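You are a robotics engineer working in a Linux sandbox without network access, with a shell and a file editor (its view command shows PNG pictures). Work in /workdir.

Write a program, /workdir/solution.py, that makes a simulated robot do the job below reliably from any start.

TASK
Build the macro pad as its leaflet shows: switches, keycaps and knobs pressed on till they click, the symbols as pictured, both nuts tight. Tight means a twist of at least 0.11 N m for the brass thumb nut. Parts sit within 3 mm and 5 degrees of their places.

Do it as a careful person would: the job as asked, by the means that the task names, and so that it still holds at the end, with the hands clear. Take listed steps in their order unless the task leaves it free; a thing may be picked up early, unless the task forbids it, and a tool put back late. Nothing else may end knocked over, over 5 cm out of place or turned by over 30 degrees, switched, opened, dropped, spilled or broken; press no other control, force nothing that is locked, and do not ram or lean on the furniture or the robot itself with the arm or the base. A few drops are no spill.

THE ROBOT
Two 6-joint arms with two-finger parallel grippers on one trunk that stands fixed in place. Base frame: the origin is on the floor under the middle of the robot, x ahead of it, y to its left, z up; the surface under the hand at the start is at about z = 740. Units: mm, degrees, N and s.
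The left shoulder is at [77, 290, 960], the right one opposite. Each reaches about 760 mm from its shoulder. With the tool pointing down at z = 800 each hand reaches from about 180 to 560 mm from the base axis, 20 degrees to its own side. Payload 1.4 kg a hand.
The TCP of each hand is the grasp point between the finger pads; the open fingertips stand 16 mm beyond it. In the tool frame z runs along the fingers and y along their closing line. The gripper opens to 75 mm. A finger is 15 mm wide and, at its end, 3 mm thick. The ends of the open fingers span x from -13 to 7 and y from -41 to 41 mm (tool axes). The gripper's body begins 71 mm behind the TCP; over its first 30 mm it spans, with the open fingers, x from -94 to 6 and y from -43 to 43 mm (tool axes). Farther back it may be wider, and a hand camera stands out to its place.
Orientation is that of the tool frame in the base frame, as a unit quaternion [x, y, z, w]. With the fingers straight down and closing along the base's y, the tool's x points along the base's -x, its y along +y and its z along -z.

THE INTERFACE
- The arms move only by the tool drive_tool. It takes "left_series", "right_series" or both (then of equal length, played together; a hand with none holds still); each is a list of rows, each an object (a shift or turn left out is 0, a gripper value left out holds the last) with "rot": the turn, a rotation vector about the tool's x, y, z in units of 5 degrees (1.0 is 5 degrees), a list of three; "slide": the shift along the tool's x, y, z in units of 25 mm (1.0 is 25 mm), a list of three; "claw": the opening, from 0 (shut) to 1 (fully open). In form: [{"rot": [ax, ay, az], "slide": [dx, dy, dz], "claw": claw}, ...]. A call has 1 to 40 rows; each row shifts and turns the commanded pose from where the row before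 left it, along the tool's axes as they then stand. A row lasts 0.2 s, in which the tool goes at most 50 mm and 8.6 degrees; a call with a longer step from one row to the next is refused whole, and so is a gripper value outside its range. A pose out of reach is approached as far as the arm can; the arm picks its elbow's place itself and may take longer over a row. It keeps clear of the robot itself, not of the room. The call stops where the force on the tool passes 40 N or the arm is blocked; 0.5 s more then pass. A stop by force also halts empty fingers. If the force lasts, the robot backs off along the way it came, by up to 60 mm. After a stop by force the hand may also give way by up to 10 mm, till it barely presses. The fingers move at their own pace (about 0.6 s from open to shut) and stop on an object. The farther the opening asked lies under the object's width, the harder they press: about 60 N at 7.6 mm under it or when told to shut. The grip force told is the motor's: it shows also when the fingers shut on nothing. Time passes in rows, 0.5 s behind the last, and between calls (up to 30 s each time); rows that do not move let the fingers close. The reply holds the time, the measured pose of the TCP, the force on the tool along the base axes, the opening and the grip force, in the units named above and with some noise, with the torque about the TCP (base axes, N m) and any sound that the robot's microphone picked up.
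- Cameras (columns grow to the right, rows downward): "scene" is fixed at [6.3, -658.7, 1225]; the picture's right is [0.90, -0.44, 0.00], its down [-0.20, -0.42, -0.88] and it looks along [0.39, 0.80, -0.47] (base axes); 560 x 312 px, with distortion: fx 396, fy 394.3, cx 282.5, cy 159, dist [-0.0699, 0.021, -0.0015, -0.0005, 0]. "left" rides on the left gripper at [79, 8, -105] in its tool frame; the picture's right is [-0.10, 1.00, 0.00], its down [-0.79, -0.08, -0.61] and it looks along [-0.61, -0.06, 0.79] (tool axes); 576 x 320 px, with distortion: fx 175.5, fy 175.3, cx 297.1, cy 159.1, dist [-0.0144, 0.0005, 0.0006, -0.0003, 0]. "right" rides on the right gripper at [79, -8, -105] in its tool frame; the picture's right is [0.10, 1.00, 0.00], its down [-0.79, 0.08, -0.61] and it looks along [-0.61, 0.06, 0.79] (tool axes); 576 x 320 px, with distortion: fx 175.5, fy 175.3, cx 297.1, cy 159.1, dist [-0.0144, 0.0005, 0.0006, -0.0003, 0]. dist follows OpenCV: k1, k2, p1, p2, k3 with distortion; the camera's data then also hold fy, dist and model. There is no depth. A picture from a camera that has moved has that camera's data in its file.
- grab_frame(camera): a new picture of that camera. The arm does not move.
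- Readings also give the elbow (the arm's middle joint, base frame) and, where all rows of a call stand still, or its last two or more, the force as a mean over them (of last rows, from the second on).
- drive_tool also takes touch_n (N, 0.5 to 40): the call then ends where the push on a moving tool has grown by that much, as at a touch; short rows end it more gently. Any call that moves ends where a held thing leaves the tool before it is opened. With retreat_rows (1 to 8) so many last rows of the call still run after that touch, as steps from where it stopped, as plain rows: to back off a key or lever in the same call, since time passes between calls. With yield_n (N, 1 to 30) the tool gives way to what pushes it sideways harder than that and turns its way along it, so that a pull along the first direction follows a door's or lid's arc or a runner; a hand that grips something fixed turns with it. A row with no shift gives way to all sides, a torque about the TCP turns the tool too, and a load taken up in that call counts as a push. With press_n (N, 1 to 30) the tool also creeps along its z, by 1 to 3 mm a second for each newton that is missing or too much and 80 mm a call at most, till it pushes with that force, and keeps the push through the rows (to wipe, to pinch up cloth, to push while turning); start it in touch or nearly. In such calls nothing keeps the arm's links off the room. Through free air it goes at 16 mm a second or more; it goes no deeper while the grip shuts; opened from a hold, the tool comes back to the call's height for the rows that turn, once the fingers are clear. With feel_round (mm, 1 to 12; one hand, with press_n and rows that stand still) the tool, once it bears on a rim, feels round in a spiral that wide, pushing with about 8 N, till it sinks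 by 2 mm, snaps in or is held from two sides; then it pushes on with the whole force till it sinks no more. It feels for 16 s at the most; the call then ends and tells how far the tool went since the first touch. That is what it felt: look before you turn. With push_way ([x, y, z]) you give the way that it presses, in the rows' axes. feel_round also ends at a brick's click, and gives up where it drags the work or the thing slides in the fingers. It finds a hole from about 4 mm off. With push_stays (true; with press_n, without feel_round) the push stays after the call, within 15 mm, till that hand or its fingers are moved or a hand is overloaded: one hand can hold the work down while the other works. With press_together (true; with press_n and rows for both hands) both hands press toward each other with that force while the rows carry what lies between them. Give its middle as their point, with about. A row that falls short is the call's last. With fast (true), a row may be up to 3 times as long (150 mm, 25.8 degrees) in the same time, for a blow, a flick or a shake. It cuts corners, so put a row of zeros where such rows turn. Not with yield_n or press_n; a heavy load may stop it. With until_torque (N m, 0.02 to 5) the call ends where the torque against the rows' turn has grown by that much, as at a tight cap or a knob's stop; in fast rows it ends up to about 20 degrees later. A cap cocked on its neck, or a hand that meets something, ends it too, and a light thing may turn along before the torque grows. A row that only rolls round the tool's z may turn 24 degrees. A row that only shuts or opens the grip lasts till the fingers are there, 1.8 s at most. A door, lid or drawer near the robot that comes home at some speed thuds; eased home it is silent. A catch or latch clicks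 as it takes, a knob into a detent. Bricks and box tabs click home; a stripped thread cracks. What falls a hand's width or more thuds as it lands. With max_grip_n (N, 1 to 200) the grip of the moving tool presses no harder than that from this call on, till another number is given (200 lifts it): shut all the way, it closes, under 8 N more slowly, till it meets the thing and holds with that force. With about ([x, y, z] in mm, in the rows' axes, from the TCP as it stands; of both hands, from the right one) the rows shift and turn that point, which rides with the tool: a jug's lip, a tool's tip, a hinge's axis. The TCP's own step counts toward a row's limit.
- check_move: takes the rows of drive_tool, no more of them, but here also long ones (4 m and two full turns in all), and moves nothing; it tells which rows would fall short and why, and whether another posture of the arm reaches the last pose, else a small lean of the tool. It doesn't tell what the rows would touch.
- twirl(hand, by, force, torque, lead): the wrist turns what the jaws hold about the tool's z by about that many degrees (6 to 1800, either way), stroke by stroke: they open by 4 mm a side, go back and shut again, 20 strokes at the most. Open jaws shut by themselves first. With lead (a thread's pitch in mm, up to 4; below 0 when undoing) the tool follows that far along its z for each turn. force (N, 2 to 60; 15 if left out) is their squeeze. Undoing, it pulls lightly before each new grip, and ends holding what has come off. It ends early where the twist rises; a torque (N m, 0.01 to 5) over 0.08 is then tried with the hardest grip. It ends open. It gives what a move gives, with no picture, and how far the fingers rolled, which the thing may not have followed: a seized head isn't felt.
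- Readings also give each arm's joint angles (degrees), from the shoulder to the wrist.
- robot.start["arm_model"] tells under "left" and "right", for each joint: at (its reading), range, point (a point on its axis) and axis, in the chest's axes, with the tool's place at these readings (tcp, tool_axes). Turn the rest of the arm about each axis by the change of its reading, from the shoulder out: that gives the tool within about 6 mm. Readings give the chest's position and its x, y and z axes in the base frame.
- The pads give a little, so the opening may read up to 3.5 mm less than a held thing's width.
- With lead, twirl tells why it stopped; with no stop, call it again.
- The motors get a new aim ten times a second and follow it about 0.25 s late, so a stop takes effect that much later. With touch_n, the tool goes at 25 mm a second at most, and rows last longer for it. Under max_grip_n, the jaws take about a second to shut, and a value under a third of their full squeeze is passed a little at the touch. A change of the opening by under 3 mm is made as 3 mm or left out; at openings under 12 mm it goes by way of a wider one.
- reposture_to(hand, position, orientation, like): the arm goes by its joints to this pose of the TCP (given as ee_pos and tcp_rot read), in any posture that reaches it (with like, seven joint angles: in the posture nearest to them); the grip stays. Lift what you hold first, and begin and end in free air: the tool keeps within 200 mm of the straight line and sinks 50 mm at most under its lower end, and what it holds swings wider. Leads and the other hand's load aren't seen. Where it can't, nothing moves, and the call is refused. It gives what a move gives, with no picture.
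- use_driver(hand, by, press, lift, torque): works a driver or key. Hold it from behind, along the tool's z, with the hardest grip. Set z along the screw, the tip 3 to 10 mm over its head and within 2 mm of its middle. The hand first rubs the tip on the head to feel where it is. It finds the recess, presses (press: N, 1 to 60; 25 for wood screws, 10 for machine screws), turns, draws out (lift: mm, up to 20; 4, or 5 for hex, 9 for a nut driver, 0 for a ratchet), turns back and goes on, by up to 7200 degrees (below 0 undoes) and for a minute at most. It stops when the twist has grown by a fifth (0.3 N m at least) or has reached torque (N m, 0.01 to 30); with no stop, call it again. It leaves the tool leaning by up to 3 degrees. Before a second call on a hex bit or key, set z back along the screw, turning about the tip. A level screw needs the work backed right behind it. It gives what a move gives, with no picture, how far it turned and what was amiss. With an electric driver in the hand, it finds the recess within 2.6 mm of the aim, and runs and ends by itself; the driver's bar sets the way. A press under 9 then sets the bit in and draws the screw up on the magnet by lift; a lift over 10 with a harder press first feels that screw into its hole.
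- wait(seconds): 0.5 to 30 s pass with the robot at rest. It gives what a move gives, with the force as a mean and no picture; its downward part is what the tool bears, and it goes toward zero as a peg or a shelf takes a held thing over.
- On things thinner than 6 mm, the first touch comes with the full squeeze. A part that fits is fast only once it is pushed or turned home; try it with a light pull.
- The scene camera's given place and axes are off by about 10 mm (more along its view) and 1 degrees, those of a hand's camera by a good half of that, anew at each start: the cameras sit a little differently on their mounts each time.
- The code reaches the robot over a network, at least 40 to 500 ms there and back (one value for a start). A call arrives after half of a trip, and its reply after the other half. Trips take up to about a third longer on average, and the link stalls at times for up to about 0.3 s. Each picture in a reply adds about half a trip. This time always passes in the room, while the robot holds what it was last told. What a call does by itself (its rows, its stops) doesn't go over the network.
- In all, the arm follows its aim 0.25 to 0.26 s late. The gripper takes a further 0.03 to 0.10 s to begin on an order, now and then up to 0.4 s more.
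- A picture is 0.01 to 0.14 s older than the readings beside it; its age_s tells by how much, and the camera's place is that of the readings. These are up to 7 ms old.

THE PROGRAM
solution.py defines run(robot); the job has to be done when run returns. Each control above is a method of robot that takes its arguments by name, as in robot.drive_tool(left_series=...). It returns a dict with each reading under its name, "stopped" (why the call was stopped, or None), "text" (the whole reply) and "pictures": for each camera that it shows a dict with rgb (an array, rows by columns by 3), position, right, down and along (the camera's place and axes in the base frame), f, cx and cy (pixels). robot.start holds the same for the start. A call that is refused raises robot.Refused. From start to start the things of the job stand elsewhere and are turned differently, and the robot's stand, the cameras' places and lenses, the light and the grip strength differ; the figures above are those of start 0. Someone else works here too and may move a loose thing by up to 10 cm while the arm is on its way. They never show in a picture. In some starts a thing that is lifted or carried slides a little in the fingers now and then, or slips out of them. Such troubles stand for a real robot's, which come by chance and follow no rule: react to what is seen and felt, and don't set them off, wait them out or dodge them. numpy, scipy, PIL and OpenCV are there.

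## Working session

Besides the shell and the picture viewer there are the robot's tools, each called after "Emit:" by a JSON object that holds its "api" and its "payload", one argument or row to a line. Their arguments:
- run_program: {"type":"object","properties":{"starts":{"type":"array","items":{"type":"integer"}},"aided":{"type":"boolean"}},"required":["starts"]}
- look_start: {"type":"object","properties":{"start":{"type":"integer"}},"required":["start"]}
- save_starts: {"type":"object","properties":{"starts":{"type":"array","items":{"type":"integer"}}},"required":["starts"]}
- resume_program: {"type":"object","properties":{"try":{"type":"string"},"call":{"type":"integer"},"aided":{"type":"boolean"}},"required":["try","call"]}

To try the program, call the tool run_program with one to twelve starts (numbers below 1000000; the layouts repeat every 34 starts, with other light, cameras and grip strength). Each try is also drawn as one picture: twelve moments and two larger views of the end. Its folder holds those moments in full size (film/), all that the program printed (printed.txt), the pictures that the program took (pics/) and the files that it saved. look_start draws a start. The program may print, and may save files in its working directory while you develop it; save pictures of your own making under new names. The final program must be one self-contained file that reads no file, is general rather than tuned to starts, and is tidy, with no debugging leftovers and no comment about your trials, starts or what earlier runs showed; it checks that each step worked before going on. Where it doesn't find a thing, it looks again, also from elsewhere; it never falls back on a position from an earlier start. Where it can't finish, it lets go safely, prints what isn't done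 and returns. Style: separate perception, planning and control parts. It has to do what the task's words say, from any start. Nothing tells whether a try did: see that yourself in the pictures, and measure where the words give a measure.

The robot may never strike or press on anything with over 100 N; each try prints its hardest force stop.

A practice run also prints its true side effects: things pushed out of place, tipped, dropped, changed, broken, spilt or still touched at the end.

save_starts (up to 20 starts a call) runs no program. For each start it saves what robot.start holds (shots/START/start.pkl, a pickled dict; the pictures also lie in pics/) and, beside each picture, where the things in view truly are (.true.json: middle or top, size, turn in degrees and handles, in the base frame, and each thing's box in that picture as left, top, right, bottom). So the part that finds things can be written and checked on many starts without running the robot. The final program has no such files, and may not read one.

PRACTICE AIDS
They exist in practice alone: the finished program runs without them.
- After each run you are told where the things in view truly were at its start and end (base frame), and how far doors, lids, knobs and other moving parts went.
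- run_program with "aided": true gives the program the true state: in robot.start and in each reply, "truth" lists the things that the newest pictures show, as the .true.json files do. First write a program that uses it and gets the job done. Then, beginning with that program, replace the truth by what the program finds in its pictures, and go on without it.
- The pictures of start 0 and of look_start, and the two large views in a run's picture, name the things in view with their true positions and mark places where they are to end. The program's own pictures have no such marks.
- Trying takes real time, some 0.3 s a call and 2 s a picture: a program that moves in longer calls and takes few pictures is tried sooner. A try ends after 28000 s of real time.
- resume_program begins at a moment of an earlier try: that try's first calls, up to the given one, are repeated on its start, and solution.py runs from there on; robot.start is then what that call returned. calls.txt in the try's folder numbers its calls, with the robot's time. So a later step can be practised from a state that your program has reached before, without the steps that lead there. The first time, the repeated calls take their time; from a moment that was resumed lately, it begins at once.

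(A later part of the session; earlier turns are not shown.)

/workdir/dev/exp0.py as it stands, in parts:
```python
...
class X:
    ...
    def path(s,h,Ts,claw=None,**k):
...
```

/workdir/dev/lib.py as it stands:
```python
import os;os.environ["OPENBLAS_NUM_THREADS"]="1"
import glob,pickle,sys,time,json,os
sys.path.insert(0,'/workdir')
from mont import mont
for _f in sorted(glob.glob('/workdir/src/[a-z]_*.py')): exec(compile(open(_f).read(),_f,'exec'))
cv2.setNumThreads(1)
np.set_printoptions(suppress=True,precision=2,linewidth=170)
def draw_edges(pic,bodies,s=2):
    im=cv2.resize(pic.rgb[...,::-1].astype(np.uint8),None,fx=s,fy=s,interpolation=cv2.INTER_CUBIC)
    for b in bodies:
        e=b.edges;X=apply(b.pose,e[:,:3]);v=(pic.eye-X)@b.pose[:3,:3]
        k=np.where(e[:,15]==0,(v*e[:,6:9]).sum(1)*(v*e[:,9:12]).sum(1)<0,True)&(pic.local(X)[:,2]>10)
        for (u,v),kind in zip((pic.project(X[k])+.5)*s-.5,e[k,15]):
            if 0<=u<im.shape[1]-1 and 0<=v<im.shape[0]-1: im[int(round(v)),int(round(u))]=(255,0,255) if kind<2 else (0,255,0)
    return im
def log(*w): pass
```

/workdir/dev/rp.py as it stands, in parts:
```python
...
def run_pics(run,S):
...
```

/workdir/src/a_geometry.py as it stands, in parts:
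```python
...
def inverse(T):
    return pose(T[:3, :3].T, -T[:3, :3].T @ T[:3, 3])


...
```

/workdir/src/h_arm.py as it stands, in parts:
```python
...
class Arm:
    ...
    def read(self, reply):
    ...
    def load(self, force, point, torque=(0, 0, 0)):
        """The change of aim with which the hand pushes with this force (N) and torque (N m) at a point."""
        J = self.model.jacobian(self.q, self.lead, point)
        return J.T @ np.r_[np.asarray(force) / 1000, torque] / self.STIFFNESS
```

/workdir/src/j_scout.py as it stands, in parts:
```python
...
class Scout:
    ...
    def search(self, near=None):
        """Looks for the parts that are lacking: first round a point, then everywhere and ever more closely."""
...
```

View /workdir/v/a.png

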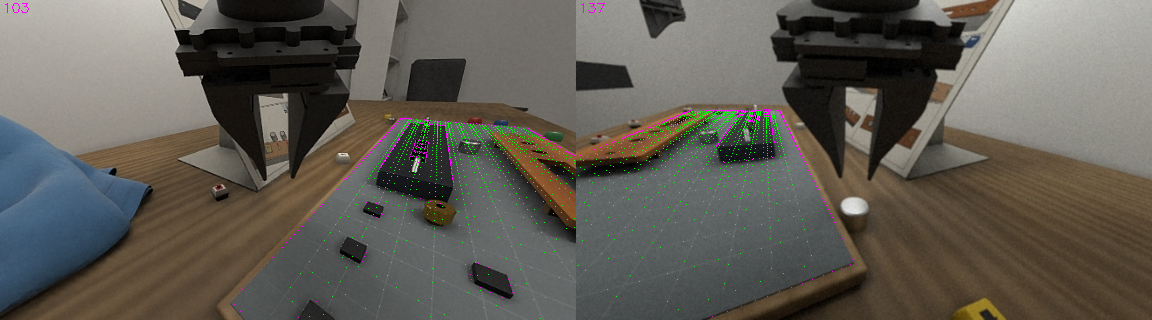

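View /workdir/runs/036_start19/film.png

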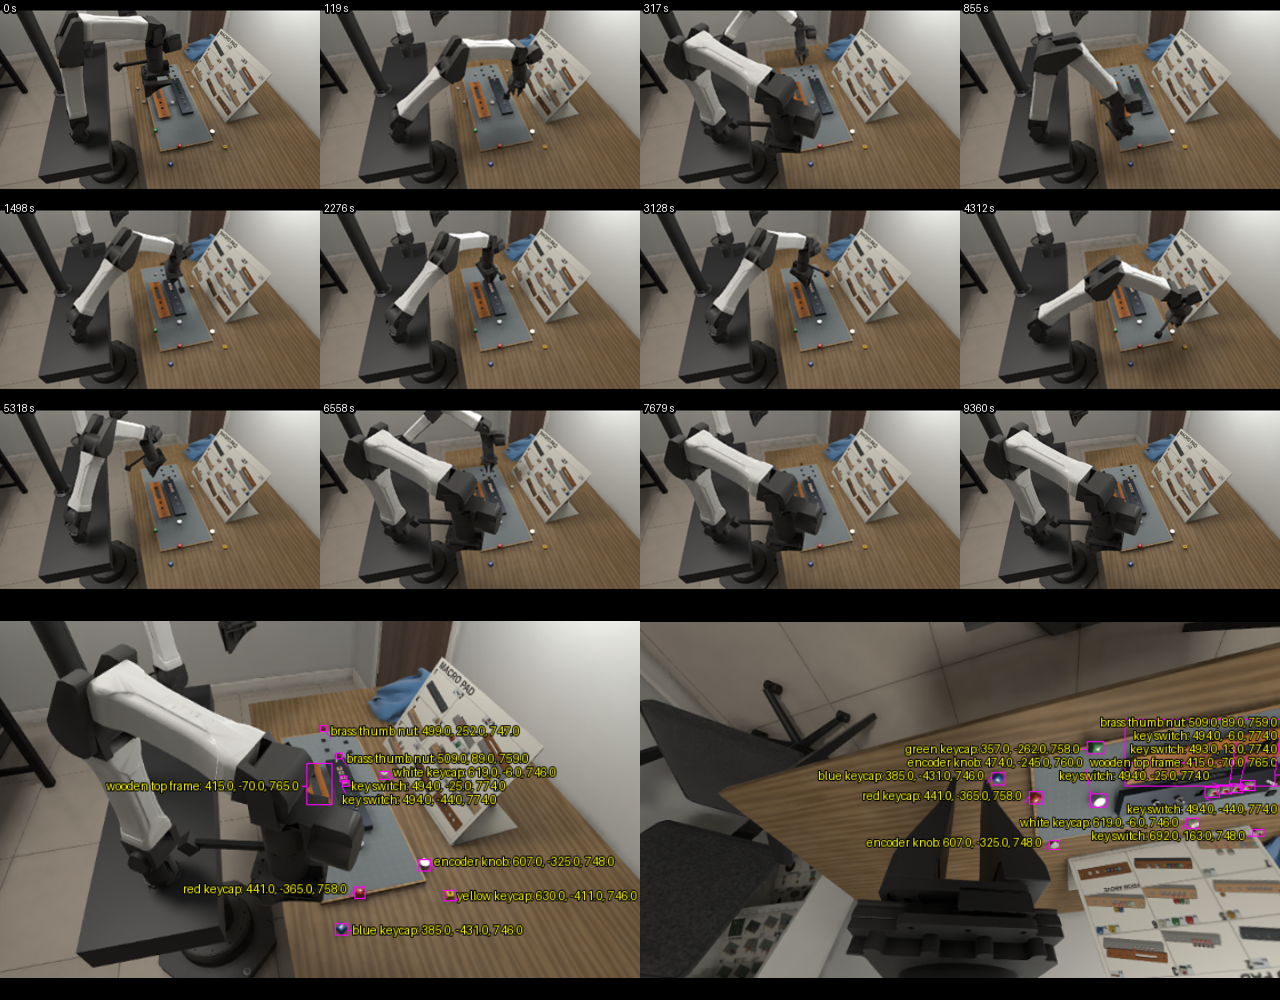

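```bash
cd /workdir; cat src/f_survey.py; python -c "
import sys;sys.path.insert(0,'dev')
from dbg import *
for s in (19,22,29,4,15,0):
    f=sorted(glob.glob(f'runs/036_start{s}/*.ck'))[2]
    n,job,steps,origin=pickle.load(open(f,'rb'));T=job.cell.leaflet.pose;print(s,T[:3,3].round(),np.degrees(np.arctan2(-T[0,1],T[1,1])).round(1),origin)
"
```

```text
# =============================================================================
# Perception: what lies on the table
# =============================================================================
class TopView:
    """A grid over the table on which pictures are laid, to find spots that differ from all round them."""
    CELL = 2.5

    def __init__(self, ground):
        x, y = np.arange(-280, 360, self.CELL), np.arange(-500, 501, self.CELL)
        xy = np.stack(np.meshgrid(x, y, indexing="ij"), -1)
        self.points = np.dstack([xy, ground(xy) + 7])
        self.on_board = (np.abs(xy) < BOARD).all(-1)
        self.by_board = ~self.on_board & (np.abs(xy) < BOARD + 70).all(-1)
        self.grain = np.where((np.abs(xy) < MAT - 8).all(-1)[..., None], (0.25, 0.1, 0.16), (0.45, 0.13, 0.22))
        self.weight, self.contrast, self.foreign = np.zeros((3, *xy.shape[:2]))

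    def _visible(self, picture, uv, solids):
        own = picture.hidden.copy()
        for T, half in solids:
            for piece in pieces(T, half):
                if picture.local(piece)[:, 2].min() > 10:
                    picture.hide(piece)
        visible, picture.hidden = picture.shows(uv), own
        return visible

    def add(self, picture, solids):
        """Lays in one picture; what the known solids cover in it is left out."""
        uv, ray = picture.project(self.points), picture.eye - self.points
        far = np.linalg.norm(ray, axis=-1)
        valid = (picture.local(self.points)[..., 2] > 50) & (far < 480) & (ray[..., 2] > 0.42 * far)
        valid &= self._visible(picture, uv, solids)
        red, green, blue = np.moveaxis(np.log(picture.sample(np.clip(uv, -9, 999)) + 12), -1, 0)
        colours = np.dstack([(red + green + blue) / 3, red - green - 0.45 * (red - blue), red - blue])
        usual = np.zeros(valid.shape, bool)
        for area in (self.on_board, self.by_board):
            if (valid & area).sum() > 200:
                odd = (colours - np.median(colours[valid & area], 0)) / (0.9, 0.13, 0.2)
                usual |= (np.linalg.norm(odd, axis=-1) < 1) & (self.on_board | (area is self.by_board))
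        contrast, sides = np.full(valid.shape, 3.0), np.zeros(valid.shape)
        for way in np.array([(1, 0), (-1, 0), (0, 1), (0, -1)]):
            gap = np.max([np.where(np.roll(valid, k * way, (0, 1)), np.linalg.norm(
                (colours - np.roll(colours, k * way, (0, 1))) / self.grain, axis=-1), -1) for k in (9, 14)], 0)
            contrast, sides = np.minimum(contrast, np.where(gap < 0, 3, gap)), sides + (gap >= 0)
        weight = valid * (sides >= 3) * (300 / far) ** 2 * ray[..., 2] / far
        self.weight += weight
        self.contrast += weight * contrast
        self.foreign += weight * ~usual

    def spots(self, least=0.6):
        """The places that stand out, the clearest first; wide areas that are neither mat nor wood are left out."""
        def disc(radius):
            return cv2.getStructuringElement(cv2.MORPH_ELLIPSE, (2 * round(radius / self.CELL) + 1,) * 2)

        foreign = ((self.foreign >= 0.5 * self.weight) & ~self.on_board).astype(np.uint8)
        foreign = cv2.erode(cv2.morphologyEx(foreign, cv2.MORPH_CLOSE, disc(5)), disc(28))
        score = cv2.GaussianBlur(self.contrast, (0, 0), 1.6) / (cv2.GaussianBlur(self.weight, (0, 0), 1.6) + 0.3)
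        self.score = score * (1 - cv2.dilate(foreign & (self.weight > 0), disc(45)))
        peaks = (score == cv2.dilate(score, disc(9))) & (self.score > least)
        order = np.argsort(-score[peaks])
        return list(zip(score[peaks][order], self.points[peaks][order]))


def pieces(T, half, longest=45.0):
    """The corners of a box, cut into pieces short enough for the lens to keep their edges straight."""
    cuts = [np.linspace(-size, size, int(size / longest) + 2) for size in half]
    return [apply(T, corners((cuts[0][i], cuts[1][j], cuts[2][k]), (cuts[0][i + 1], cuts[1][j + 1], cuts[2][k + 1])))
            for i, j, k in np.ndindex(*[len(cut) - 1 for cut in cuts])]


def find_slab(pictures, level, evidence, template, middle, yaws, reach):
    """Finds a large flat thing. `evidence` turns a picture's colours at this level into numbers, and `template`
    tells what they should be at points in the thing's own frame. Returns the pose that suits them best."""
    cell, size = 4.0, 85
    steps = np.arange(-size - round(reach / cell), size + round(reach / cell) + 1) * cell
    points = np.dstack([*np.meshgrid(middle[0] + steps, middle[1] + steps, indexing="ij"),
                        np.full((len(steps),) * 2, level)])
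    total = np.zeros(points.shape[:2], np.float32)
    for picture in pictures:
        uv = picture.project(points)
        valid = picture.shows(uv) & (picture.local(points)[..., 2] > 50)
        if valid.any():
            total[valid] += evidence(picture, picture.sample(np.clip(uv, -9, 999))[valid])
    local = np.dstack(np.meshgrid(*[np.arange(-size, size + 1) * cell] * 2, indexing="ij"))
    scores = np.array([cv2.matchTemplate(total, template(local @ rot_z(yaw)[:2, :2]).astype(np.float32), cv2.TM_CCORR)
                       for yaw in yaws])
    best, i, j = np.unravel_index(scores.argmax(), scores.shape)
    return pose(rot_z(yaws[best]), points[i + size, j + size])


def inside(points, half, middle=(0, 0)):
    return (np.abs(points[..., :2] - middle) < half).all(-1)


def find_board(pictures, table_z):
    """The board's pose in the base frame, roughly: a cool mat on warm wood, with the orange frame on it."""
    def warmth(picture, colours):
        value = np.log((colours[:, 0] + 6) / (colours[:, 2] + 6))
        return np.clip(value - np.quantile(value, 0.7), -0.45, 0.8) + 0.2

    def template(points):
        return (inside(points, BOARD + 36) - 2.0 * inside(points, MAT)) + 3 * inside(points, PLATE, (FRAME_X, 0))

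    T = find_slab(pictures, table_z + 8 - TABLE_Z, warmth, template, (440, 0), np.arange(-20, 21, 2.0), 220)
    return raised(T, -8)


def find_frame(pictures, last):
    """The wooden frame's pose from its colour, near the last one."""
    def orange(picture, colours):
        return np.clip(shades(colours, mat_colour(picture))[:, 0], 0.3, 0.6) - 0.35

    def template(points):
        return 2.0 * inside(points, PLATE) - inside(points, PLATE + 14) - 2 * inside(points, WINDOW, (0, WINDOW_Y))

    yaws = yaw_of(last) + np.arange(-180, 180, 3.0)
    return raised(find_slab(pictures, last[2, 3] + FRAME_HEIGHT, orange, template, last[:2, 3], yaws, 160), -FRAME_HEIGHT)


def find_case(pictures, last):
    """The bare case's pose from its darkness, near the last one."""
    def dark(picture, colours):
        return np.clip(-shades(colours, mat_colour(picture))[:, 2], 0.1, 0.5) - 0.2

    def template(points):
        return 2.0 * inside(points, PLATE) - inside(points, PLATE + 14)

    yaws = yaw_of(last) + np.arange(-60, 61, 2.0)
    return raised(find_slab(pictures, last[2, 3] - 6, dark, template, last[:2, 3], yaws, 120), 6)


def find_leaflet(pictures):
    """The leaflet's foot and yaw, from the edges where its pale paper meets the warm wood."""
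    width = LEAFLET[0]
    border = np.array([(0, y, 0, 0, 0, -1) for y in np.linspace(10 - width, width - 10, 24)]
                      + [(0, side * width, z, 0, side, 0) for side in (-1, 1) for z in np.linspace(10, 90, 9)])
    grid = np.array(np.meshgrid(range(-9, 10), range(-9, 10), np.arange(-5, 6) * 0.35)).reshape(3, -1).T
    best = np.array([BOARD[0] + 110, 0, 0])
    for step in (9, 2):
        trials = best + step * grid
        axes = Rotation.from_euler("ZY", np.c_[trials[:, 2], 0 * trials[:, 2] + LEAFLET_LEAN], degrees=True).as_matrix()
        feet = np.c_[trials[:, :2], 0 * trials[:, 2] + TABLE_Z][:, None]
        inner, outer = ((border[:, :3] + side * (1 + step) * border[:, 3:]) @ axes.transpose(0, 2, 1) + feet
                        for side in (-1, 1))
        score = np.zeros(len(trials))
        for picture in pictures:
            warmth = cv2.GaussianBlur(np.log((picture.rgb[..., 0] + 6) / (picture.rgb[..., 2] + 6)), (0, 0), 1)
            a, b = picture.project(inner), picture.project(outer)
            change = picture.sample(np.clip(b, -9, 999), warmth) - picture.sample(np.clip(a, -9, 999), warmth)
            score += (np.clip(change, -0.1, 0.3) * picture.shows(a) * picture.shows(b)).sum(1)
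        best = trials[score.argmax()]
    return best[:2], best[2]
19 [203.  -6. -12.] 4.2 [475. -70. 752.]
22 [234.   9. -12.] 7.0 [425.  30. 752.]
29 [239.  56. -12.] -5.6 [375. -20. 752.]
4 [203.   8. -12.] 6.6 [475. -20. 752.]
15 [225.   9. -12.] 1.1 [375.  80. 752.]
0 [225.  -5. -12.] -0.7 [425.  30. 752.]
```

```bash
cd /workdir/runs; f(){ grep -v "   held\|locate 1\|   nut\|   frame\|spots" 036_start$1/log.txt | awk -v a=$2 -v b=$3 '$1>=a && $1<=b' | sed 's/ case\[.*//' | cut -c1-150; }; f 4 762 916 | grep -v gauge; echo; f 4 1057 1225 | grep -v gauge
```

```text
762 DONE nut 2 clock 1559 real 1274 cpu 142
762 plan fit red keycap [-74.0 -252.8 6.6]y5t0 (right y95 l30 o28 sq1 c0.0) 5.44 0.00 
764 hover 550 537 540 9.61 [-74.0 -252.4 6.6]y6t0 [-74.1 -251.8 6.3]y6t0 #764 <red [-74 -253 6] y6 t0>
775 closed 17.3 18.0 [-0.1 -0.2 0.0][-0.1 0.1 -1.2] [5.4 0.0 12.5] wanted [4.0 0.0 13.0] <red [-74 -253 6] y6 t0>
791 peck [0.00 0.00] [-0.08 -0.02 -0.01] 4.20 0 #791 <red [14 44 37] y-91 t6>
793 peck [0.00 0.00] [-1.7 0.4 0.1] 5.00 0 #793 <red [12 44 37] y-91 t6>
795 peck [0.00 0.00] [0.0 1.6 0.3] 5.10 0 #795 <red [14 45 37] y-90 t7>
797 peck [0.00 0.00] [0.6 0.5 0.1] 3.80 0 #797 <red [14 44 37] y-90 t6>
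799 peck [0.1 -0.6] [0.01 0.02 -0.07] 4.40 0 #799 <red [14 43 37] y-90 t6>
801 peck [0.4 0.6] [0.31 0.33 0.14] 4.20 0 #801 <red [15 44 37] y-91 t6>
803 peck [-0.8 -0.1] [-0.5 -0.7 -0.0] 4.30 0 #803 <red [12 43 37] y-91 t6>
805 peck [0.8 -0.5] [-0.39 0.15 0.11] 3.90 0 #805 <red [14 43 37] y-91 t6>
807 peck [-0.3 1.0] [0.5 -1.2 0.0] 4.20 0 #807 <red [14 43 37] y-90 t6>
809 peck [-0.5 -1.0] [0.5 -0.8 -0.2] 5.90 0 #809 <red [14 42 36] y-91 t6>
822 peck [1.1 0.4] [-0.2 0.9 0.1] 4.60 0 #822 <red [15 45 37] y-90 t6>
824 peck [-1.2 0.5] [0.7 -1.4 -0.1] 5.10 0 #824 <red [13 43 37] y-91 t6>
826 peck [0.6 -1.2] [-0.2 1.8 -0.0] 5.10 0 #826 <red [14 44 37] y-90 t6>
828 peck [0.4 1.3] [1.0 -0.1 0.1] 3.30 0 #828 <red [15 45 37] y-91 t6>
830 peck [-1.3 -0.7] [0.4 -1.0 -0.1] 3.70 0 #830 <red [13 42 37] y-90 t6>
832 peck [1.5 -0.3] [-0.6 1.1 0.1] 3.50 0 #832 <red [15 44 37] y-91 t6>
834 peck [-0.9 1.3] [1.4 -0.5 0.1] 3.50 0 #834 <red [14 45 37] y-90 t6>
836 peck [-0.2 -1.6] [-1.5 -0.5 -0.2] 5.50 0 #836 <red [12 42 37] y-90 t5>
838 peck [1.3 1.1] [-0.8 0.2 0.2] 4.20 0 #838 <red [14 45 37] y-90 t6>
840 peck [-1.7 0.1] [0.4 -2.4 -0.2] 5.20 0 #840 <red [13 42 37] y-91 t5>
853 peck [1.3 -1.3] [-0.29 -0.08 -0.13] 3.20 0 #853 <red [15 42 37] y-90 t5>
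855 peck [-0.1 1.8] [-0.2 -1.2 0.1] 3.00 0 #855 <red [13 44 37] y-91 t5>
857 peck [-1.2 -1.4] [-1.0 1.6 0.0] 5.10 0 #857 <red [12 44 37] y-90 t5>
859 peck [1.9 0.3] [-1.0 2.6 0.3] 3.00 0 #859 <red [15 47 37] y-90 t6>
861 peck [-1.6 1.1] [0.6 -1.3 -0.0] 4.50 0 #861 <red [13 44 37] y-90 t5>
863 peck [0.4 -2.0] [-1.6 2.3 0.1] 4.10 0 #863 <red [13 44 37] y-90 t5>
865 peck [1.0 1.8] [0.9 -0.1 0.2] 3.50 0 #865 <red [16 45 37] y-91 t5>
867 peck [-2.0 -0.6] [1.3 -0.6 -0.1] 4.40 0 #867 <red [13 43 37] y-91 t5>
867 TROUBLE the red keycap does not go in 
878 put [-73.1 24.9 5.8]y-136t1 [1.1 0.1 0.3][-0.0 -0.5 0.1] <red [-75 26 10] y-136 t5>
880 plan fit red keycap [-73.1 24.9 6.1]y-136t0 (left y-136 l30 o28 sq1 c1.2) 3.68 -90.0 
884 hover 590 565 569 0.77 [-76.1 27.0 6.1]y-136t0 [-75.9 27.3 6.4]y-136t0 #884 <red [-76 28 6] y-136 t0>
895 closed 17.3 18.0 [0.5 -0.6 0.7][-0.5 -0.0 -0.3] [2.0 0.0 13.1] wanted [4.0 0.0 13.0] <red [-76 28 6] y-136 t0>
911 peck [0.00 0.00] [0.4 -1.3 -1.8] 2.70 0 #911 <red [18 44 34] y-92 t0>
912 reply heard: snap 
913 pressed 1 3.08 0.00 #913 <red [18 44 33] y-92 t1>
916    height 254 261 [0.3 -0.1 8.2] [17.6 43.6 33.6]y-91t0 #916 
916 seen 8.16 1 <red [17 44 33] y-92 t0>
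916 DONE the red keycap clock 1761 real 1443 cpu 151
916 plan fit green keycap [-16.6 -198.7 6.4]y-111t0 (right y69 l30 o28 sq1 c0.0) 2.18 90.0 

1057    height 514 536 [0.0 -0.4 8.1] [18.2 5.6 32.3]y-91t0 #1057 
1057 seen 8.10 1 <yellow [17 6 33] y-91 t0>
1057 DONE the yellow keycap clock 1941 real 1593 cpu 162
1057 plan fit blue keycap [205.5 -255.9 -5.2]y172t0 (right y-8 l38 o28 sq1 c0.0) 2.71 90.0 
1059 hover 157 145 641 0.32 [206.1 -258.0 -5.2]y168t0 [207.8 -260.7 -5.8]y172t0 #1059 <blue [207 -260 -6] y172 t0>
1059 TROUBLE the blue keycap is not where it was 
1066 inspect [206.1 -258.0 -5.2] 3 447 blue keycap [210.9 -258.7 -5.9]y173t0 (#1062 #1064 #1066) <blue [207 -260 -6] y172 t0>
1066 plan fit blue keycap [210.9 -258.7 -5.9]y173t0 (right y-7 l38 o28 sq1 c1.3) 4.68 90.0 
1068 locate 0 ((6 22) (0 0)) [-0.0 0.0 -0.0][-0.0 0.0 0.1] 
1068 hover 693 665 662 0.42 [207.4 -260.4 -5.9]y172t0 [206.7 -260.3 -5.6]y172t0 #1068! <blue [207 -260 -6] y172 t0>
1079 closed 17.3 18.0 [0.4 0.6 0.7][0.1 0.3 0.1] [3.5 0.0 12.3] wanted [4.0 -0.0 13.0] <blue [207 -260 -6] y172 t0>
1095 peck [0.00 0.00] [-0.3 3.2 0.2] 2.10 0 #1095 <blue [17 24 37] y-90 t2>
1097 peck [0.00 0.00] [-0.1 3.4 0.9] 1.90 0 #1097 <blue [17 24 37] y-90 t1>
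1099 peck [0.00 0.00] [-0.1 3.3 2.0] 1.80 0 #1099 <blue [17 24 38] y-90 t1>
1101 peck [0.00 0.00] [0.3 3.2 2.6] 2.50 0 #1101 <blue [17 24 39] y-90 t1>
1103 peck [0.1 -0.6] [1.8 3.6 4.7] 1.10 0 #1103 <blue [19 23 41] y-90 t1>
1105 peck [0.4 0.6] [-0.7 2.4 4.4] 1.30 0 #1105 <blue [17 23 41] y-90 t1>
1107 peck [-0.8 -0.1] [-0.3 2.7 6.1] 3.10 0 #1107 <blue [16 23 42] y-90 t1>
1109 peck [0.8 -0.5] [-2.0 -1.3 9.3] 4.90 0 #1109 <blue [16 18 46] y-90 t2>
1111 peck [-0.3 1.0] [1.1 -6.9 9.2] 4.40 0 #1111 <blue [18 14 46] y-91 t2>
1113 peck [-0.5 -1.0] [1.8 -4.8 9.1] 7.00 0 #1113 <blue [18 14 46] y-91 t2>
1125 peck [1.1 0.4] [-1.3 0.6 -0.2] 1.70 0 #1125 <blue [17 25 36] y-91 t1>
1127 peck [-1.2 0.5] [1.1 0.4 -0.9] 2.70 0 #1127 <blue [17 24 35] y-90 t1>
1129 peck [0.6 -1.2] [-0.4 1.9 -0.8] 0.30 0 #1129 <blue [17 24 35] y-90 t1>
1131 peck [0.4 1.3] [-0.3 -0.4 -0.9] 2.90 0 #1131 <blue [17 24 35] y-91 t1>
1133 peck [-1.3 -0.7] [1.2 1.3 -0.5] 2.00 0 #1133 <blue [17 24 35] y-90 t1>
1135 peck [1.5 -0.3] [-1.1 1.1 -0.4] 1.90 0 #1135 <blue [17 24 36] y-90 t1>
1137 peck [-0.9 1.3] [0.9 -0.6 -0.6] 2.60 0 #1137 <blue [17 24 35] y-91 t1>
1139 peck [-0.2 -1.6] [0.3 2.0 0.5] 1.40 0 #1139 <blue [17 24 36] y-90 t1>
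1141 peck [1.3 1.1] [-1.0 -0.5 -0.7] 2.10 0 #1141 <blue [17 24 35] y-91 t2>
1143 peck [-1.7 0.1] [0.6 0.2 1.4] 1.80 0 #1143 <blue [16 24 37] y-90 t1>
1156 peck [1.3 -1.3] [-1.3 5.2 -0.9] 2.20 0 #1156 <blue [17 24 35] y-90 t1>
1158 peck [-0.1 1.8] [-1.1 1.5 -0.0] 2.40 0 #1158 <blue [16 24 36] y-91 t2>
1160 peck [-1.2 -1.4] [-0.8 4.9 0.4] 3.20 0 #1160 <blue [15 24 37] y-90 t1>
1162 peck [1.9 0.3] [-0.5 3.0 3.1] 1.50 0 #1162 <blue [18 23 39] y-90 t1>
1164 peck [-1.6 1.1] [2.3 -1.4 9.2] 5.50 0 #1164 <blue [17 20 46] y-91 t1>
1166 peck [0.4 -2.0] [0.8 -3.7 9.1] 6.60 0 #1166 <blue [18 15 46] y-91 t1>
1168 peck [1.0 1.8] [3.5 -5.8 9.0] 5.90 0 #1168 <blue [21 16 45] y-91 t1>
1170 peck [-2.0 -0.6] [2.1 -4.7 9.2] 5.00 0 #1170 <blue [17 15 46] y-91 t2>
1170 TROUBLE the blue keycap does not go in 
1176 put [-72.4 -1.0 6.3]y-122t1 [0.4 1.0 -0.2][0.2 -0.2 0.3] <blue [-75 -4 12] y-122 t2>
1178 plan fit blue keycap [-72.4 -1.0 6.1]y-122t0 (right y58 l30 o28 sq1 c0.7) 5.82 90.0 
1180 hover 882 840 851 14.0 [-74.9 -4.4 6.1]y-121t0 [-75.0 -4.6 6.1]y-121t0 #1180 <blue [-75 -5 6] y-122 t0>
1200 closed 17.3 18.0 [-0.7 -0.2 0.5][-0.1 -0.0 0.6] [4.1 0.0 12.1] wanted [4.0 0.0 13.0] <blue [-75 -5 6] y-122 t0>
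1216 peck [0.00 0.00] [-1.9 0.9 0.5] 5.00 0 #1216 <blue [15 24 37] y-90 t0>
1218 peck [0.00 0.00] [-1.8 0.8 0.5] 3.10 0 #1218 <blue [15 24 37] y-90 t0>
1220 peck [0.00 0.00] [0.2 1.1 -1.7] 1.60 0 #1220 <blue [17 24 35] y-90 t0>
1221 reply heard: snap 
1222 pressed 1 3.05 0.00 #1222 <blue [17 24 33] y-90 t0>
1225    height 2.36 27.2 [0.3 0.2 8.0] [17.3 25.9 32.7]y-89t0 #1225 
1225 seen None 1 <red [17 44 33] y-92 t0>
1225 DONE the blue keycap clock 2152 real 1818 cpu 174
1225 plan fit knob [-107.2 -207.7 8.7]y0t0 (right y-90 l0 o32 sq1 c0.0) 0.33 -75.0 
```

```bash
cd /workdir/runs; g(){ grep "held\|gauge\|closed" 036_start$1/log.txt | awk -v a=$2 -v b=$3 '$1>=a && $1<=b' | sed 's/ case\[.*//' | cut -c1-150; }; g 4 775 852; g 4 1079 1155; cd ../dev; cat > hs.py <<'E'
# true hold vs believed hold in pictures where something is held
from rp import *
def origin(run,S): return np.array(list(map(float,open(f'/workdir/runs/{int(run):03d}_start{S}/log.txt').readline().split('[')[1].split(']')[0].split())))
def held_truth(m):
    tool=m['pose']@inverse(m['mount']);T=tool@m['hold']
    L=[t for t in m['truth'] if np.linalg.norm(t['p']-T[:3,3])<9]
    return tool,T,(min(L,key=lambda t:np.linalg.norm(t['p']-T[:3,3])) if L else None)
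if __name__=='__main__':
    M=run_pics(sys.argv[1],sys.argv[2])
    for n,m in M.items():
        if int(sys.argv[3])<=n<=int(sys.argv[4]) and m['hold'] is not None:
            tool,T,t=held_truth(m)
            if t: print(n,t['name'],'z',round(T[2,3]),'tilt',t['tilt'],'hold',m['hold'][:3,3].round(1),'true-bel (tool)',((t['p']-T[:3,3])@tool[:3,:3]).round(1))
E
python hs.py 36 4 775 793; python hs.py 36 4 1079 1097; python hs.py 36 19 556 573;  python rp.py 36 4 t20 777-791 1081-1095
```

```text
775 closed 17.3 18.0 [-0.1 -0.2 0.0][-0.1 0.1 -1.2] [5.4 0.0 12.5] wanted [4.0 0.0 13.0] <red [-74 -253 6] y6 t0>
777    held 597 -2.59 
779    held 493 -0.29 
785    held 242 2.40 
785 gauge [-21.0 0.0] [0.8 1.2 1.8] 5.50 [1.8 -0.0 13.7] #785 <red [-4 45 33] y-90 t7>
787    held 240 0.47 
787 gauge [-21.0 0.0] [-0.3 -3.7 -0.2] 6.00 [1.3 -0.0 13.8] #787 <red [-7 40 33] y-91 t6>
816    held 261 0.20 
816 gauge [-21.0 0.0] [-0.35 0.22 0.18] 2.80 [1.2 -0.0 14.0] #816 <red [-8 44 33] y-90 t6>
818    held 249 -0.13 
818 gauge [-21.0 0.0] [-0.1 0.6 -0.1] 4.30 [1.3 -0.0 13.8] #818 <red [-8 45 33] y-90 t6>
847    held 265 0.10 
847 gauge [-21.0 0.0] [-0.09 -0.22 0.03] 4.80 [1.2 -0.0 13.9] #847 <red [-7 44 33] y-91 t6>
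849    held 242 0.02 
849 gauge [-21.0 0.0] [0.9 0.8 0.0] 4.50 [1.2 -0.0 13.9] #849 <red [-6 45 33] y-90 t6>
1079 closed 17.3 18.0 [0.4 0.6 0.7][0.1 0.3 0.1] [3.5 0.0 12.3] wanted [4.0 -0.0 13.0] <blue [207 -260 -6] y172 t0>
1081    held 548 -0.78 
1083    held 362 0.15 
1089    held 238 3.79 
1089 gauge [-24.0 6.0] [2.6 1.6 1.0] 2.10 [0.7 0.0 15.1] #1089 <blue [-4 33 32] y-91 t1>
1091    held 318 0.42 
1091 gauge [-24.0 6.0] [-0.4 1.5 0.1] 2.70 [0.5 0.0 15.4] #1091 <blue [-7 29 32] y-90 t1>
1119    held -1.39 -0.98 
1119 gauge [24.0 6.0] [-0.4 -6.2 -0.4] 1.10 [0.2 0.0 15.1] #1119 <blue [41 20 33] y-91 t2>
1121    held 67.1 -3.27 
1121 gauge [24.0 6.0] [1.2 -4.9 -0.1] 3.50 [2.7 0.0 13.0] #1121 <blue [42 21 32] y-91 t2>
1150    held 289 3.31 
1150 gauge [-24.0 6.0] [0.5 -4.0 0.6] 3.20 [0.5 0.0 15.5] #1150 <blue [-7 26 32] y-91 t2>
1152    held 325 -0.03 
1152 gauge [-24.0 6.0] [-1.3 -1.3 -0.0] 3.20 [0.5 0.0 15.4] #1152 <blue [-8 25 32] y-91 t1>
777 red keycap z 30 tilt 7 hold [ 5.4  0.  12.5] true-bel (tool) [-2.   0.1 -1.3]
779 red keycap z 52 tilt 7 hold [ 3.2  0.  11.1] true-bel (tool) [ 0.4 -0.5  0.7]
782 red keycap z 44 tilt 7 hold [ 3.   0.  10.9] true-bel (tool) [ 0.6 -0.4  0.6]
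785 red keycap z 34 tilt 7 hold [ 3.   0.  10.9] true-bel (tool) [0.9 0.1 0.3]
787 red keycap z 32 tilt 6 hold [ 1.8 -0.  13.7] true-bel (tool) [ 1.5 -0.3 -2.4]
791 red keycap z 36 tilt 6 hold [ 1.3 -0.  13.8] true-bel (tool) [ 1.7  0.4 -2.6]
793 red keycap z 36 tilt 6 hold [ 1.3 -0.  13.8] true-bel (tool) [ 2.2  0.1 -2.7]
1081 blue keycap z 13 tilt 2 hold [ 3.5  0.  12.3] true-bel (tool) [-0.5  0.9 -0.6]
1083 blue keycap z 55 tilt 1 hold [ 2.9 -0.  11.8] true-bel (tool) [0.5 0.1 0.4]
1086 blue keycap z 44 tilt 1 hold [ 3.  -0.  11.9] true-bel (tool) [ 0.  -0.4 -0.1]
1089 blue keycap z 33 tilt 1 hold [ 3.  -0.  11.9] true-bel (tool) [ 0.  -0.2  0.8]
1091 blue keycap z 32 tilt 1 hold [ 0.7  0.  15.1] true-bel (tool) [ 2.6 -0.2 -2.5]
1095 blue keycap z 36 tilt 2 hold [ 0.5  0.  15.4] true-bel (tool) [ 2.  -0.1 -3.4]
1097 blue keycap z 36 tilt 1 hold [ 0.5  0.  15.4] true-bel (tool) [ 2.4  0.1 -2.9]
558 key switch z 29 tilt 6 hold [ 6.9  0.  15.2] true-bel (tool) [-2.8  0.9 -3. ]
560 key switch z 49 tilt 6 hold [ 3.  -0.  12.9] true-bel (tool) [ 0.7  0.4 -0.1]
562 key switch z 38 tilt 6 hold [ 3.  -0.  12.9] true-bel (tool) [ 1.   0.4 -0.6]
565 key switch z 29 tilt 5 hold [ 3.  -0.  12.9] true-bel (tool) [ 0.6 -0.2 -0.8]
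567 key switch z 28 tilt 6 hold [ 3.4 -0.  13.7] true-bel (tool) [ 0.4  0.5 -1.7]
571 key switch z 28 tilt 6 hold [ 3.4 -0.  13.7] true-bel (tool) [ 0.   0.5 -1.4]
573 key switch z 27 tilt 6 hold [ 3.4 -0.  13.7] true-bel (tool) [ 0.1  0.9 -1.6]
```

View /workdir/v/a.png

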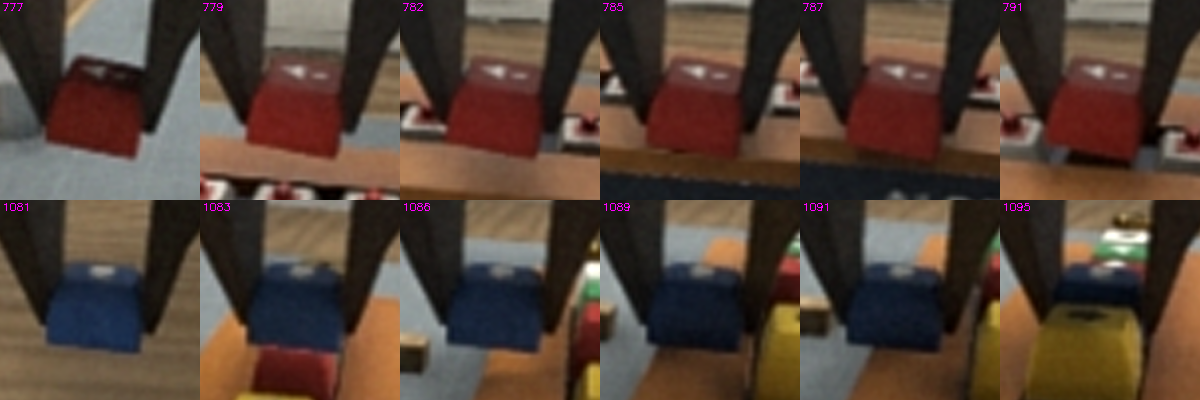

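```bash
cd /workdir/dev; cat > hs2.py <<'E'
from hs import *
import re
def nums(s): return np.array(list(map(float,re.findall(r'-?\d+\.?\d*',s))))
rows=[]
for run,S in [a.split(':') for a in sys.argv[1:]]:
    M=run_pics(run,S);L=open(f'/workdir/runs/{int(run):03d}_start{S}/log.txt').read().splitlines()
    for i,l in enumerate(L):
        if ' plan fit ' in l:
            kind=l.split('plan fit ')[1].split(' [')[0];lean=int(re.search(r' l(-?\d+)',l).group(1));hand=l.split('(')[1][0]
            J=[]
            for x in L[i+1:]:
                if ' plan ' in x or 'TROUBLE' in x or 'DONE' in x: break
                J.append(x)
            c=[x for x in J if ' closed ' in x];g=[int(x.split()[0]) for x in J if ' gauge ' in x];p=[int(x.split()[0]) for x in J if ' peck ' in x]
            if not c or not p: continue
            n0=int(c[0].split()[0]);B=re.findall(r'\[([^\]]*)\]',c[0]);after,wanted=nums(B[2]),nums(B[3]);miss=nums(B[0])
            def tr(ns):
                v=[];t=0
                for n in ns:
                    tool,T,x=held_truth(M[n])
                    if x: v.append((x['p']-tool[:3,3])@tool[:3,:3]);t=x['tilt']
                return (np.mean(v,0) if v else np.full(3,np.nan)),t
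            ns=[n for n in M if n0<n<=p[0] and M[n]['hold'] is not None]
            true,tilt=tr(ns[1:]);a=np.radians(lean);h=np.array([np.cos(a),0,-np.sin(a)]);v=np.array([np.sin(a),0,np.cos(a)])
            pre=M[g[0]]['hold'][:3,3];post=M[p[0]]['hold'][:3,3]
            f=lambda d:'%4.1f %4.1f'%(d@h,d@v)
            rows.append((lean,f'{S:>2} {n0:4d} {kind[:6]:6} {hand} l{lean:2d} tilt{tilt} | read move {f(after-wanted)} | true-wanted {f(true-wanted)} | pre err {f(pre-true)} | post err {f(post-true)} y {-true[1]:4.1f}| pecks {len(p)}'))
for r in sorted(rows): print(r[1])
E
python hs2.py 36:22 36:29 36:4 36:15 36:0 36:19
```

```text
15 1034 knob   r l-25 tilt0 | read move  0.5  0.6 | true-wanted  1.0  0.5 | pre err  0.3  0.3 | post err  0.6  0.3 y  0.1| pecks 6
 0 1191 knob   r l-12 tilt0 | read move -0.2 -0.9 | true-wanted  0.6 -0.9 | pre err -0.3  0.2 | post err -0.2  0.3 y  0.3| pecks 2
 0  176 switch l l 0 tilt3 | read move  0.0  0.6 | true-wanted -0.4 -0.4 | pre err -0.4  0.5 | post err -0.3  0.1 y  0.4| pecks 5
 0  221 switch l l 0 tilt0 | read move -0.7  0.0 | true-wanted -0.6  0.8 | pre err -0.2 -0.9 | post err -0.6  0.0 y  0.5| pecks 3
 0  268 switch l l 0 tilt1 | read move  0.5  1.9 | true-wanted  1.7  1.0 | pre err -0.8  1.1 | post err -0.5  0.5 y  0.2| pecks 1
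 0  314 switch l l 0 tilt4 | read move  1.0  2.3 | true-wanted  0.2 -1.2 | pre err -1.4  2.2 | post err -0.6  0.8 y  0.5| pecks 1
 0  631 nut    l l 0 tilt0 | read move -0.5 -0.7 | true-wanted -0.9 -0.4 | pre err  0.7 -0.2 | post err  0.2  0.4 y  0.3| pecks 1
 0  945 green  l l 0 tilt1 | read move  0.6  0.4 | true-wanted -0.8 -0.0 | pre err -0.0 -0.5 | post err -0.5  0.4 y  0.7| pecks 2
 0 1140 knob   r l 0 tilt1 | read move  1.5  2.3 | true-wanted -0.1  0.6 | pre err -0.1  0.6 | post err -0.1  0.7 y  0.4| pecks 4
 4  489 nut    l l 0 tilt0 | read move -0.5  0.0 | true-wanted  0.5  0.1 | pre err  0.1  0.7 | post err  0.1  0.4 y  0.2| pecks 1
 4  651 nut    r l 0 tilt1 | read move  0.9  0.7 | true-wanted -0.3  0.6 | pre err  0.5 -0.3 | post err  0.2  0.1 y  0.2| pecks 2
 4 1244 knob   r l 0 tilt0 | read move  1.2  0.1 | true-wanted  0.4  0.3 | pre err  0.2 -0.6 | post err -0.4  0.3 y  0.3| pecks 1
 4 1283 knob   r l 0 tilt1 | read move  0.3 -0.3 | true-wanted  0.7 -0.1 | pre err -0.2  0.0 | post err -0.2  0.1 y  0.4| pecks 1
15  141 switch l l 0 tilt0 | read move  0.0  0.9 | true-wanted  0.7  1.6 | pre err -0.0 -0.2 | post err -0.1 -0.0 y  0.0| pecks 1
15  194 switch l l 0 tilt0 | read move  1.6  1.2 | true-wanted  1.0  1.4 | pre err -0.0 -0.7 | post err -0.3 -0.1 y  0.4| pecks 3
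15  227 switch l l 0 tilt1 | read move -0.2  0.4 | true-wanted -0.4  1.3 | pre err  0.4 -0.7 | post err -0.2  0.4 y  0.0| pecks 3
15  277 switch l l 0 tilt0 | read move  1.1  0.3 | true-wanted  0.4  1.1 | pre err  0.3 -1.0 | post err -0.3  0.3 y  0.2| pecks 1
15  385 nut    l l 0 tilt0 | read move  0.1  0.7 | true-wanted -0.3  0.1 | pre err  0.2  0.5 | post err  0.2  0.3 y  0.3| pecks 1
15  666 red ke l l 0 tilt2 | read move -2.7  5.8 | true-wanted  2.0 -1.3 | pre err -4.9  6.9 | post err -1.1  0.6 y  0.2| pecks 1
15  749 green  l l 0 tilt7 | read move -0.8  2.9 | true-wanted -0.6 -2.4 | pre err -2.6  3.8 | post err -0.8  1.2 y  0.3| pecks 3
15  946 blue k l l 0 tilt4 | read move  1.0  4.9 | true-wanted  1.4 -1.8 | pre err -3.5  4.8 | post err -1.1  1.2 y  0.6| pecks 1
15  985 knob   r l 0 tilt1 | read move  0.2 -0.4 | true-wanted -0.6 -0.6 | pre err  0.5  0.0 | post err  0.4  0.3 y -0.1| pecks 1
22  179 switch l l 0 tilt3 | read move -1.0  0.2 | true-wanted -1.3  0.5 | pre err  0.1 -0.4 | post err -0.4  0.4 y  0.7| pecks 1
22  209 switch l l 0 tilt0 | read move  0.3  0.5 | true-wanted -0.2  0.9 | pre err  0.2 -0.5 | post err -0.1  0.2 y -0.0| pecks 2
22  248 switch l l 0 tilt0 | read move -0.1  0.6 | true-wanted -0.9  0.6 | pre err  0.1 -0.4 | post err -0.2  0.2 y -0.2| pecks 6
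22  297 switch l l 0 tilt1 | read move  1.1 -0.3 | true-wanted  0.1 -1.3 | pre err -0.3  0.2 | post err -0.4  0.4 y -0.0| pecks 3
22  430 nut    l l 0 tilt0 | read move -0.7  0.7 | true-wanted -1.0  0.1 | pre err  0.1  0.4 | post err -0.2  0.5 y  0.4| pecks 1
22  846 green  l l 0 tilt1 | read move -0.7  0.7 | true-wanted  0.7 -0.1 | pre err -1.0  1.1 | post err -0.3  0.3 y  0.1| pecks 1
22 1033 blue k l l 0 tilt4 | read move  1.0 -2.1 | true-wanted  1.4 -2.7 | pre err -0.1  0.7 | post err -0.5  1.2 y  0.5| pecks 3
22 1074 knob   r l 0 tilt0 | read move  0.0 -0.7 | true-wanted -0.7 -0.5 | pre err  0.5 -0.4 | post err  0.3  0.1 y  0.5| pecks 2
22 1105 knob   r l 0 tilt0 | read move  0.8  0.1 | true-wanted  0.2 -0.1 | pre err  0.3 -0.1 | post err  0.2  0.2 y  0.2| pecks 2
29  144 switch l l 0 tilt7 | read move  2.0 -0.1 | true-wanted  0.5 -2.0 | pre err -0.3  0.8 | post err -0.3  0.9 y  0.3| pecks 1
29  183 switch l l 0 tilt0 | read move -0.4  0.6 | true-wanted -0.3  0.7 | pre err -0.1 -0.2 | post err -0.2  0.3 y  0.2| pecks 1
29  218 switch l l 0 tilt2 | read move  0.3 -0.8 | true-wanted  1.1  1.0 | pre err  0.5 -1.0 | post err -0.1  0.4 y  0.4| pecks 1
29  252 switch l l 0 tilt0 | read move  0.2  0.0 | true-wanted -0.2  0.7 | pre err  0.2 -0.8 | post err -0.4  0.3 y  0.1| pecks 1
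29  370 nut    l l 0 tilt0 | read move  0.2 -0.1 | true-wanted -1.3  1.0 | pre err  1.5 -1.2 | post err  0.9 -0.1 y  0.1| pecks 3
29  894 yellow r l 0 tilt5 | read move -1.3  0.7 | true-wanted  0.4 -0.6 | pre err -1.7  1.4 | post err -1.6  1.5 y -0.1| pecks 1
29  946 blue k r l 0 tilt0 | read move  0.7 -3.8 | true-wanted  0.4 -2.3 | pre err  0.3 -1.5 | post err -0.7  0.6 y -0.3| pecks 1
29  977 knob   r l 0 tilt0 | read move  0.6 -1.2 | true-wanted -0.4 -0.3 | pre err  0.9 -1.0 | post err  0.3 -0.0 y  0.2| pecks 2
29 1012 knob   r l 0 tilt0 | read move  0.3  0.7 | true-wanted -0.4  0.5 | pre err  0.4 -0.0 | post err  0.2  0.3 y  0.4| pecks 6
 0 1044 yellow r l10 tilt8 | read move  0.9  0.5 | true-wanted  0.2 -1.6 | pre err -1.1  0.5 | post err -2.0  1.7 y -1.2| pecks 2
 0 1095 blue k r l10 tilt0 | read move  1.7  0.6 | true-wanted -0.3  0.7 | pre err  0.9 -1.0 | post err -0.4  0.7 y -0.9| pecks 1
 4  203 switch l l10 tilt0 | read move  0.8 -0.1 | true-wanted  0.2  0.8 | pre err  0.4 -1.0 | post err -0.3  0.0 y  0.5| pecks 1
 4  233 switch l l10 tilt0 | read move -1.0 -0.3 | true-wanted -1.3  0.4 | pre err  0.3 -0.7 | post err -0.3  0.2 y  0.2| pecks 7
 4  288 switch l l10 tilt1 | read move -0.8 -0.0 | true-wanted -0.6  0.1 | pre err -0.3 -0.2 | post err -0.7  0.4 y  0.4| pecks 2
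15  311 switch l l10 tilt2 | read move  0.2  2.0 | true-wanted -0.2 -0.4 | pre err -1.2  1.0 | post err -0.7  0.4 y  0.1| pecks 1
29  678 red ke r l10 tilt4 | read move -0.7  0.9 | true-wanted  1.3 -1.4 | pre err -2.2  2.2 | post err -1.3  1.3 y -0.2| pecks 1
 0  558 switch r l20 tilt1 | read move -1.5  0.8 | true-wanted -0.7  0.1 | pre err -1.0  0.6 | post err -0.6  0.3 y -0.4| pecks 3
 0  901 red ke r l20 tilt0 | read move -0.7  1.2 | true-wanted -1.3  0.7 | pre err  0.1 -0.1 | post err -0.6  0.5 y -0.8| pecks 1
 4  335 switch l l20 tilt3 | read move -0.8  0.9 | true-wanted -0.7  0.1 | pre err -0.8  0.1 | post err -0.9  0.3 y  0.1| pecks 2
 4  993 white  l l20 tilt1 | read move  3.9  3.2 | true-wanted  1.0 -0.6 | pre err -0.8 -0.5 | post err -0.8  0.6 y  0.4| pecks 2
 4 1033 yellow r l20 tilt1 | read move  0.0 -0.1 | true-wanted  0.5  0.2 | pre err -0.4 -0.2 | post err -1.3  0.5 y -0.3| pecks 3
15  495 nut    l l20 tilt0 | read move  0.1  0.7 | true-wanted -0.4  0.3 | pre err  0.4  0.2 | post err  0.3  0.3 y  0.1| pecks 2
15  792 white  l l20 tilt1 | read move  1.2  3.0 | true-wanted -1.3  1.7 | pre err  0.7 -1.0 | post err  0.7  0.6 y  0.4| pecks 2
15  839 yellow r l20 tilt0 | read move -0.4 -0.6 | true-wanted -0.2 -0.2 | pre err -0.1 -0.1 | post err -1.5  0.7 y -0.4| pecks 1
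19  385 switch l l20 tilt0 | read move  0.6  1.1 | true-wanted  1.0  1.0 | pre err -0.6 -0.1 | post err -0.8  0.1 y  0.2| pecks 9
19  435 switch r l20 tilt0 | read move  0.2  0.2 | true-wanted  0.8  0.5 | pre err -0.7 -0.3 | post err -1.2  0.0 y -0.2| pecks 6
22  337 switch l l20 tilt0 | read move  0.8  3.7 | true-wanted -0.5  0.8 | pre err -0.7  0.2 | post err -1.0  0.6 y -0.0| pecks 6
22  944 yellow r l20 tilt1 | read move -0.2  0.3 | true-wanted  0.2 -0.0 | pre err -0.5  0.1 | post err -1.3  0.6 y -0.6| pecks 2
29  307 switch r l20 tilt0 | read move  1.3  0.3 | true-wanted -2.6 -0.5 | pre err  2.1 -1.8 | post err -0.6  0.1 y -0.2| pecks 3
29  516 nut    r l20 tilt0 | read move  0.1 -1.5 | true-wanted  0.5 -1.7 | pre err -0.2  0.4 | post err  0.1  0.3 y  0.2| pecks 1
29  838 white  r l20 tilt1 | read move  1.1  0.2 | true-wanted -1.1  1.5 | pre err  1.8 -1.8 | post err -2.1  0.6 y -0.5| pecks 1
 0  767 nut    l l30 tilt0 | read move -1.2 -1.6 | true-wanted -1.1 -1.8 | pre err -0.1  0.2 | post err -0.1  0.3 y  0.4| pecks 1
 0 1000 white  r l30 tilt1 | read move  1.6 -1.7 | true-wanted -0.9 -1.5 | pre err  2.0 -1.1 | post err -1.1  0.6 y -1.0| pecks 2
 4  392 switch r l30 tilt1 | read move -0.6  0.7 | true-wanted -2.4 -0.3 | pre err  0.9 -0.7 | post err -0.9  0.4 y -0.4| pecks 9
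 4  775 red ke r l30 tilt6 | read move  1.5  0.3 | true-wanted  0.4 -1.7 | pre err -0.2 -0.7 | post err -3.1  1.0 y  0.1| pecks 28
 4  895 red ke l l30 tilt0 | read move -1.8 -0.9 | true-wanted  1.1 -0.7 | pre err -2.3  0.9 | post err -1.3  0.3 y  0.2| pecks 1
 4  936 green  r l30 tilt0 | read move  0.8  0.7 | true-wanted -0.0  0.7 | pre err  0.7 -0.2 | post err -0.9  0.7 y -0.3| pecks 1
 4 1200 blue k r l30 tilt0 | read move  0.5 -0.7 | true-wanted  0.7 -0.6 | pre err  0.0  0.3 | post err -1.3  0.8 y -0.5| pecks 3
19  495 switch r l30 tilt2 | read move  0.5  0.4 | true-wanted -0.2 -0.0 | pre err  0.0 -0.9 | post err -1.8  0.1 y -0.2| pecks 3
19  556 switch r l30 tilt6 | read move  1.4  2.3 | true-wanted  0.1 -1.8 | pre err -0.9  0.2 | post err -0.9  1.1 y -0.3| pecks 28
19  725 switch r l30 tilt2 | read move -0.7 -0.5 | true-wanted  0.1 -0.5 | pre err -0.8  0.1 | post err -0.7  0.7 y -0.1| pecks 2
22  566 nut    l l30 tilt0 | read move -1.1 -0.2 | true-wanted -0.9 -0.3 | pre err -0.1  0.3 | post err -0.3  0.4 y -0.1| pecks 1
22  736 red ke r l30 tilt1 | read move -0.6  0.3 | true-wanted  1.2 -0.2 | pre err -1.9  0.5 | post err -2.0  0.4 y -0.0| pecks 5
29  787 green  r l30 tilt1 | read move  2.8  0.3 | true-wanted  1.4  0.8 | pre err  1.2 -0.8 | post err -2.1  0.7 y -0.3| pecks 1
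 4 1079 blue k r l38 tilt2 | read move  0.0 -0.9 | true-wanted -0.3 -1.2 | pre err  0.2 -0.3 | post err -4.0  0.9 y  0.1| pecks 28
22  898 white  r l38 tilt1 | read move -0.5 -0.4 | true-wanted -1.1  0.3 | pre err  0.7 -0.2 | post err  0.7  0.6 y -0.6| pecks 1
```

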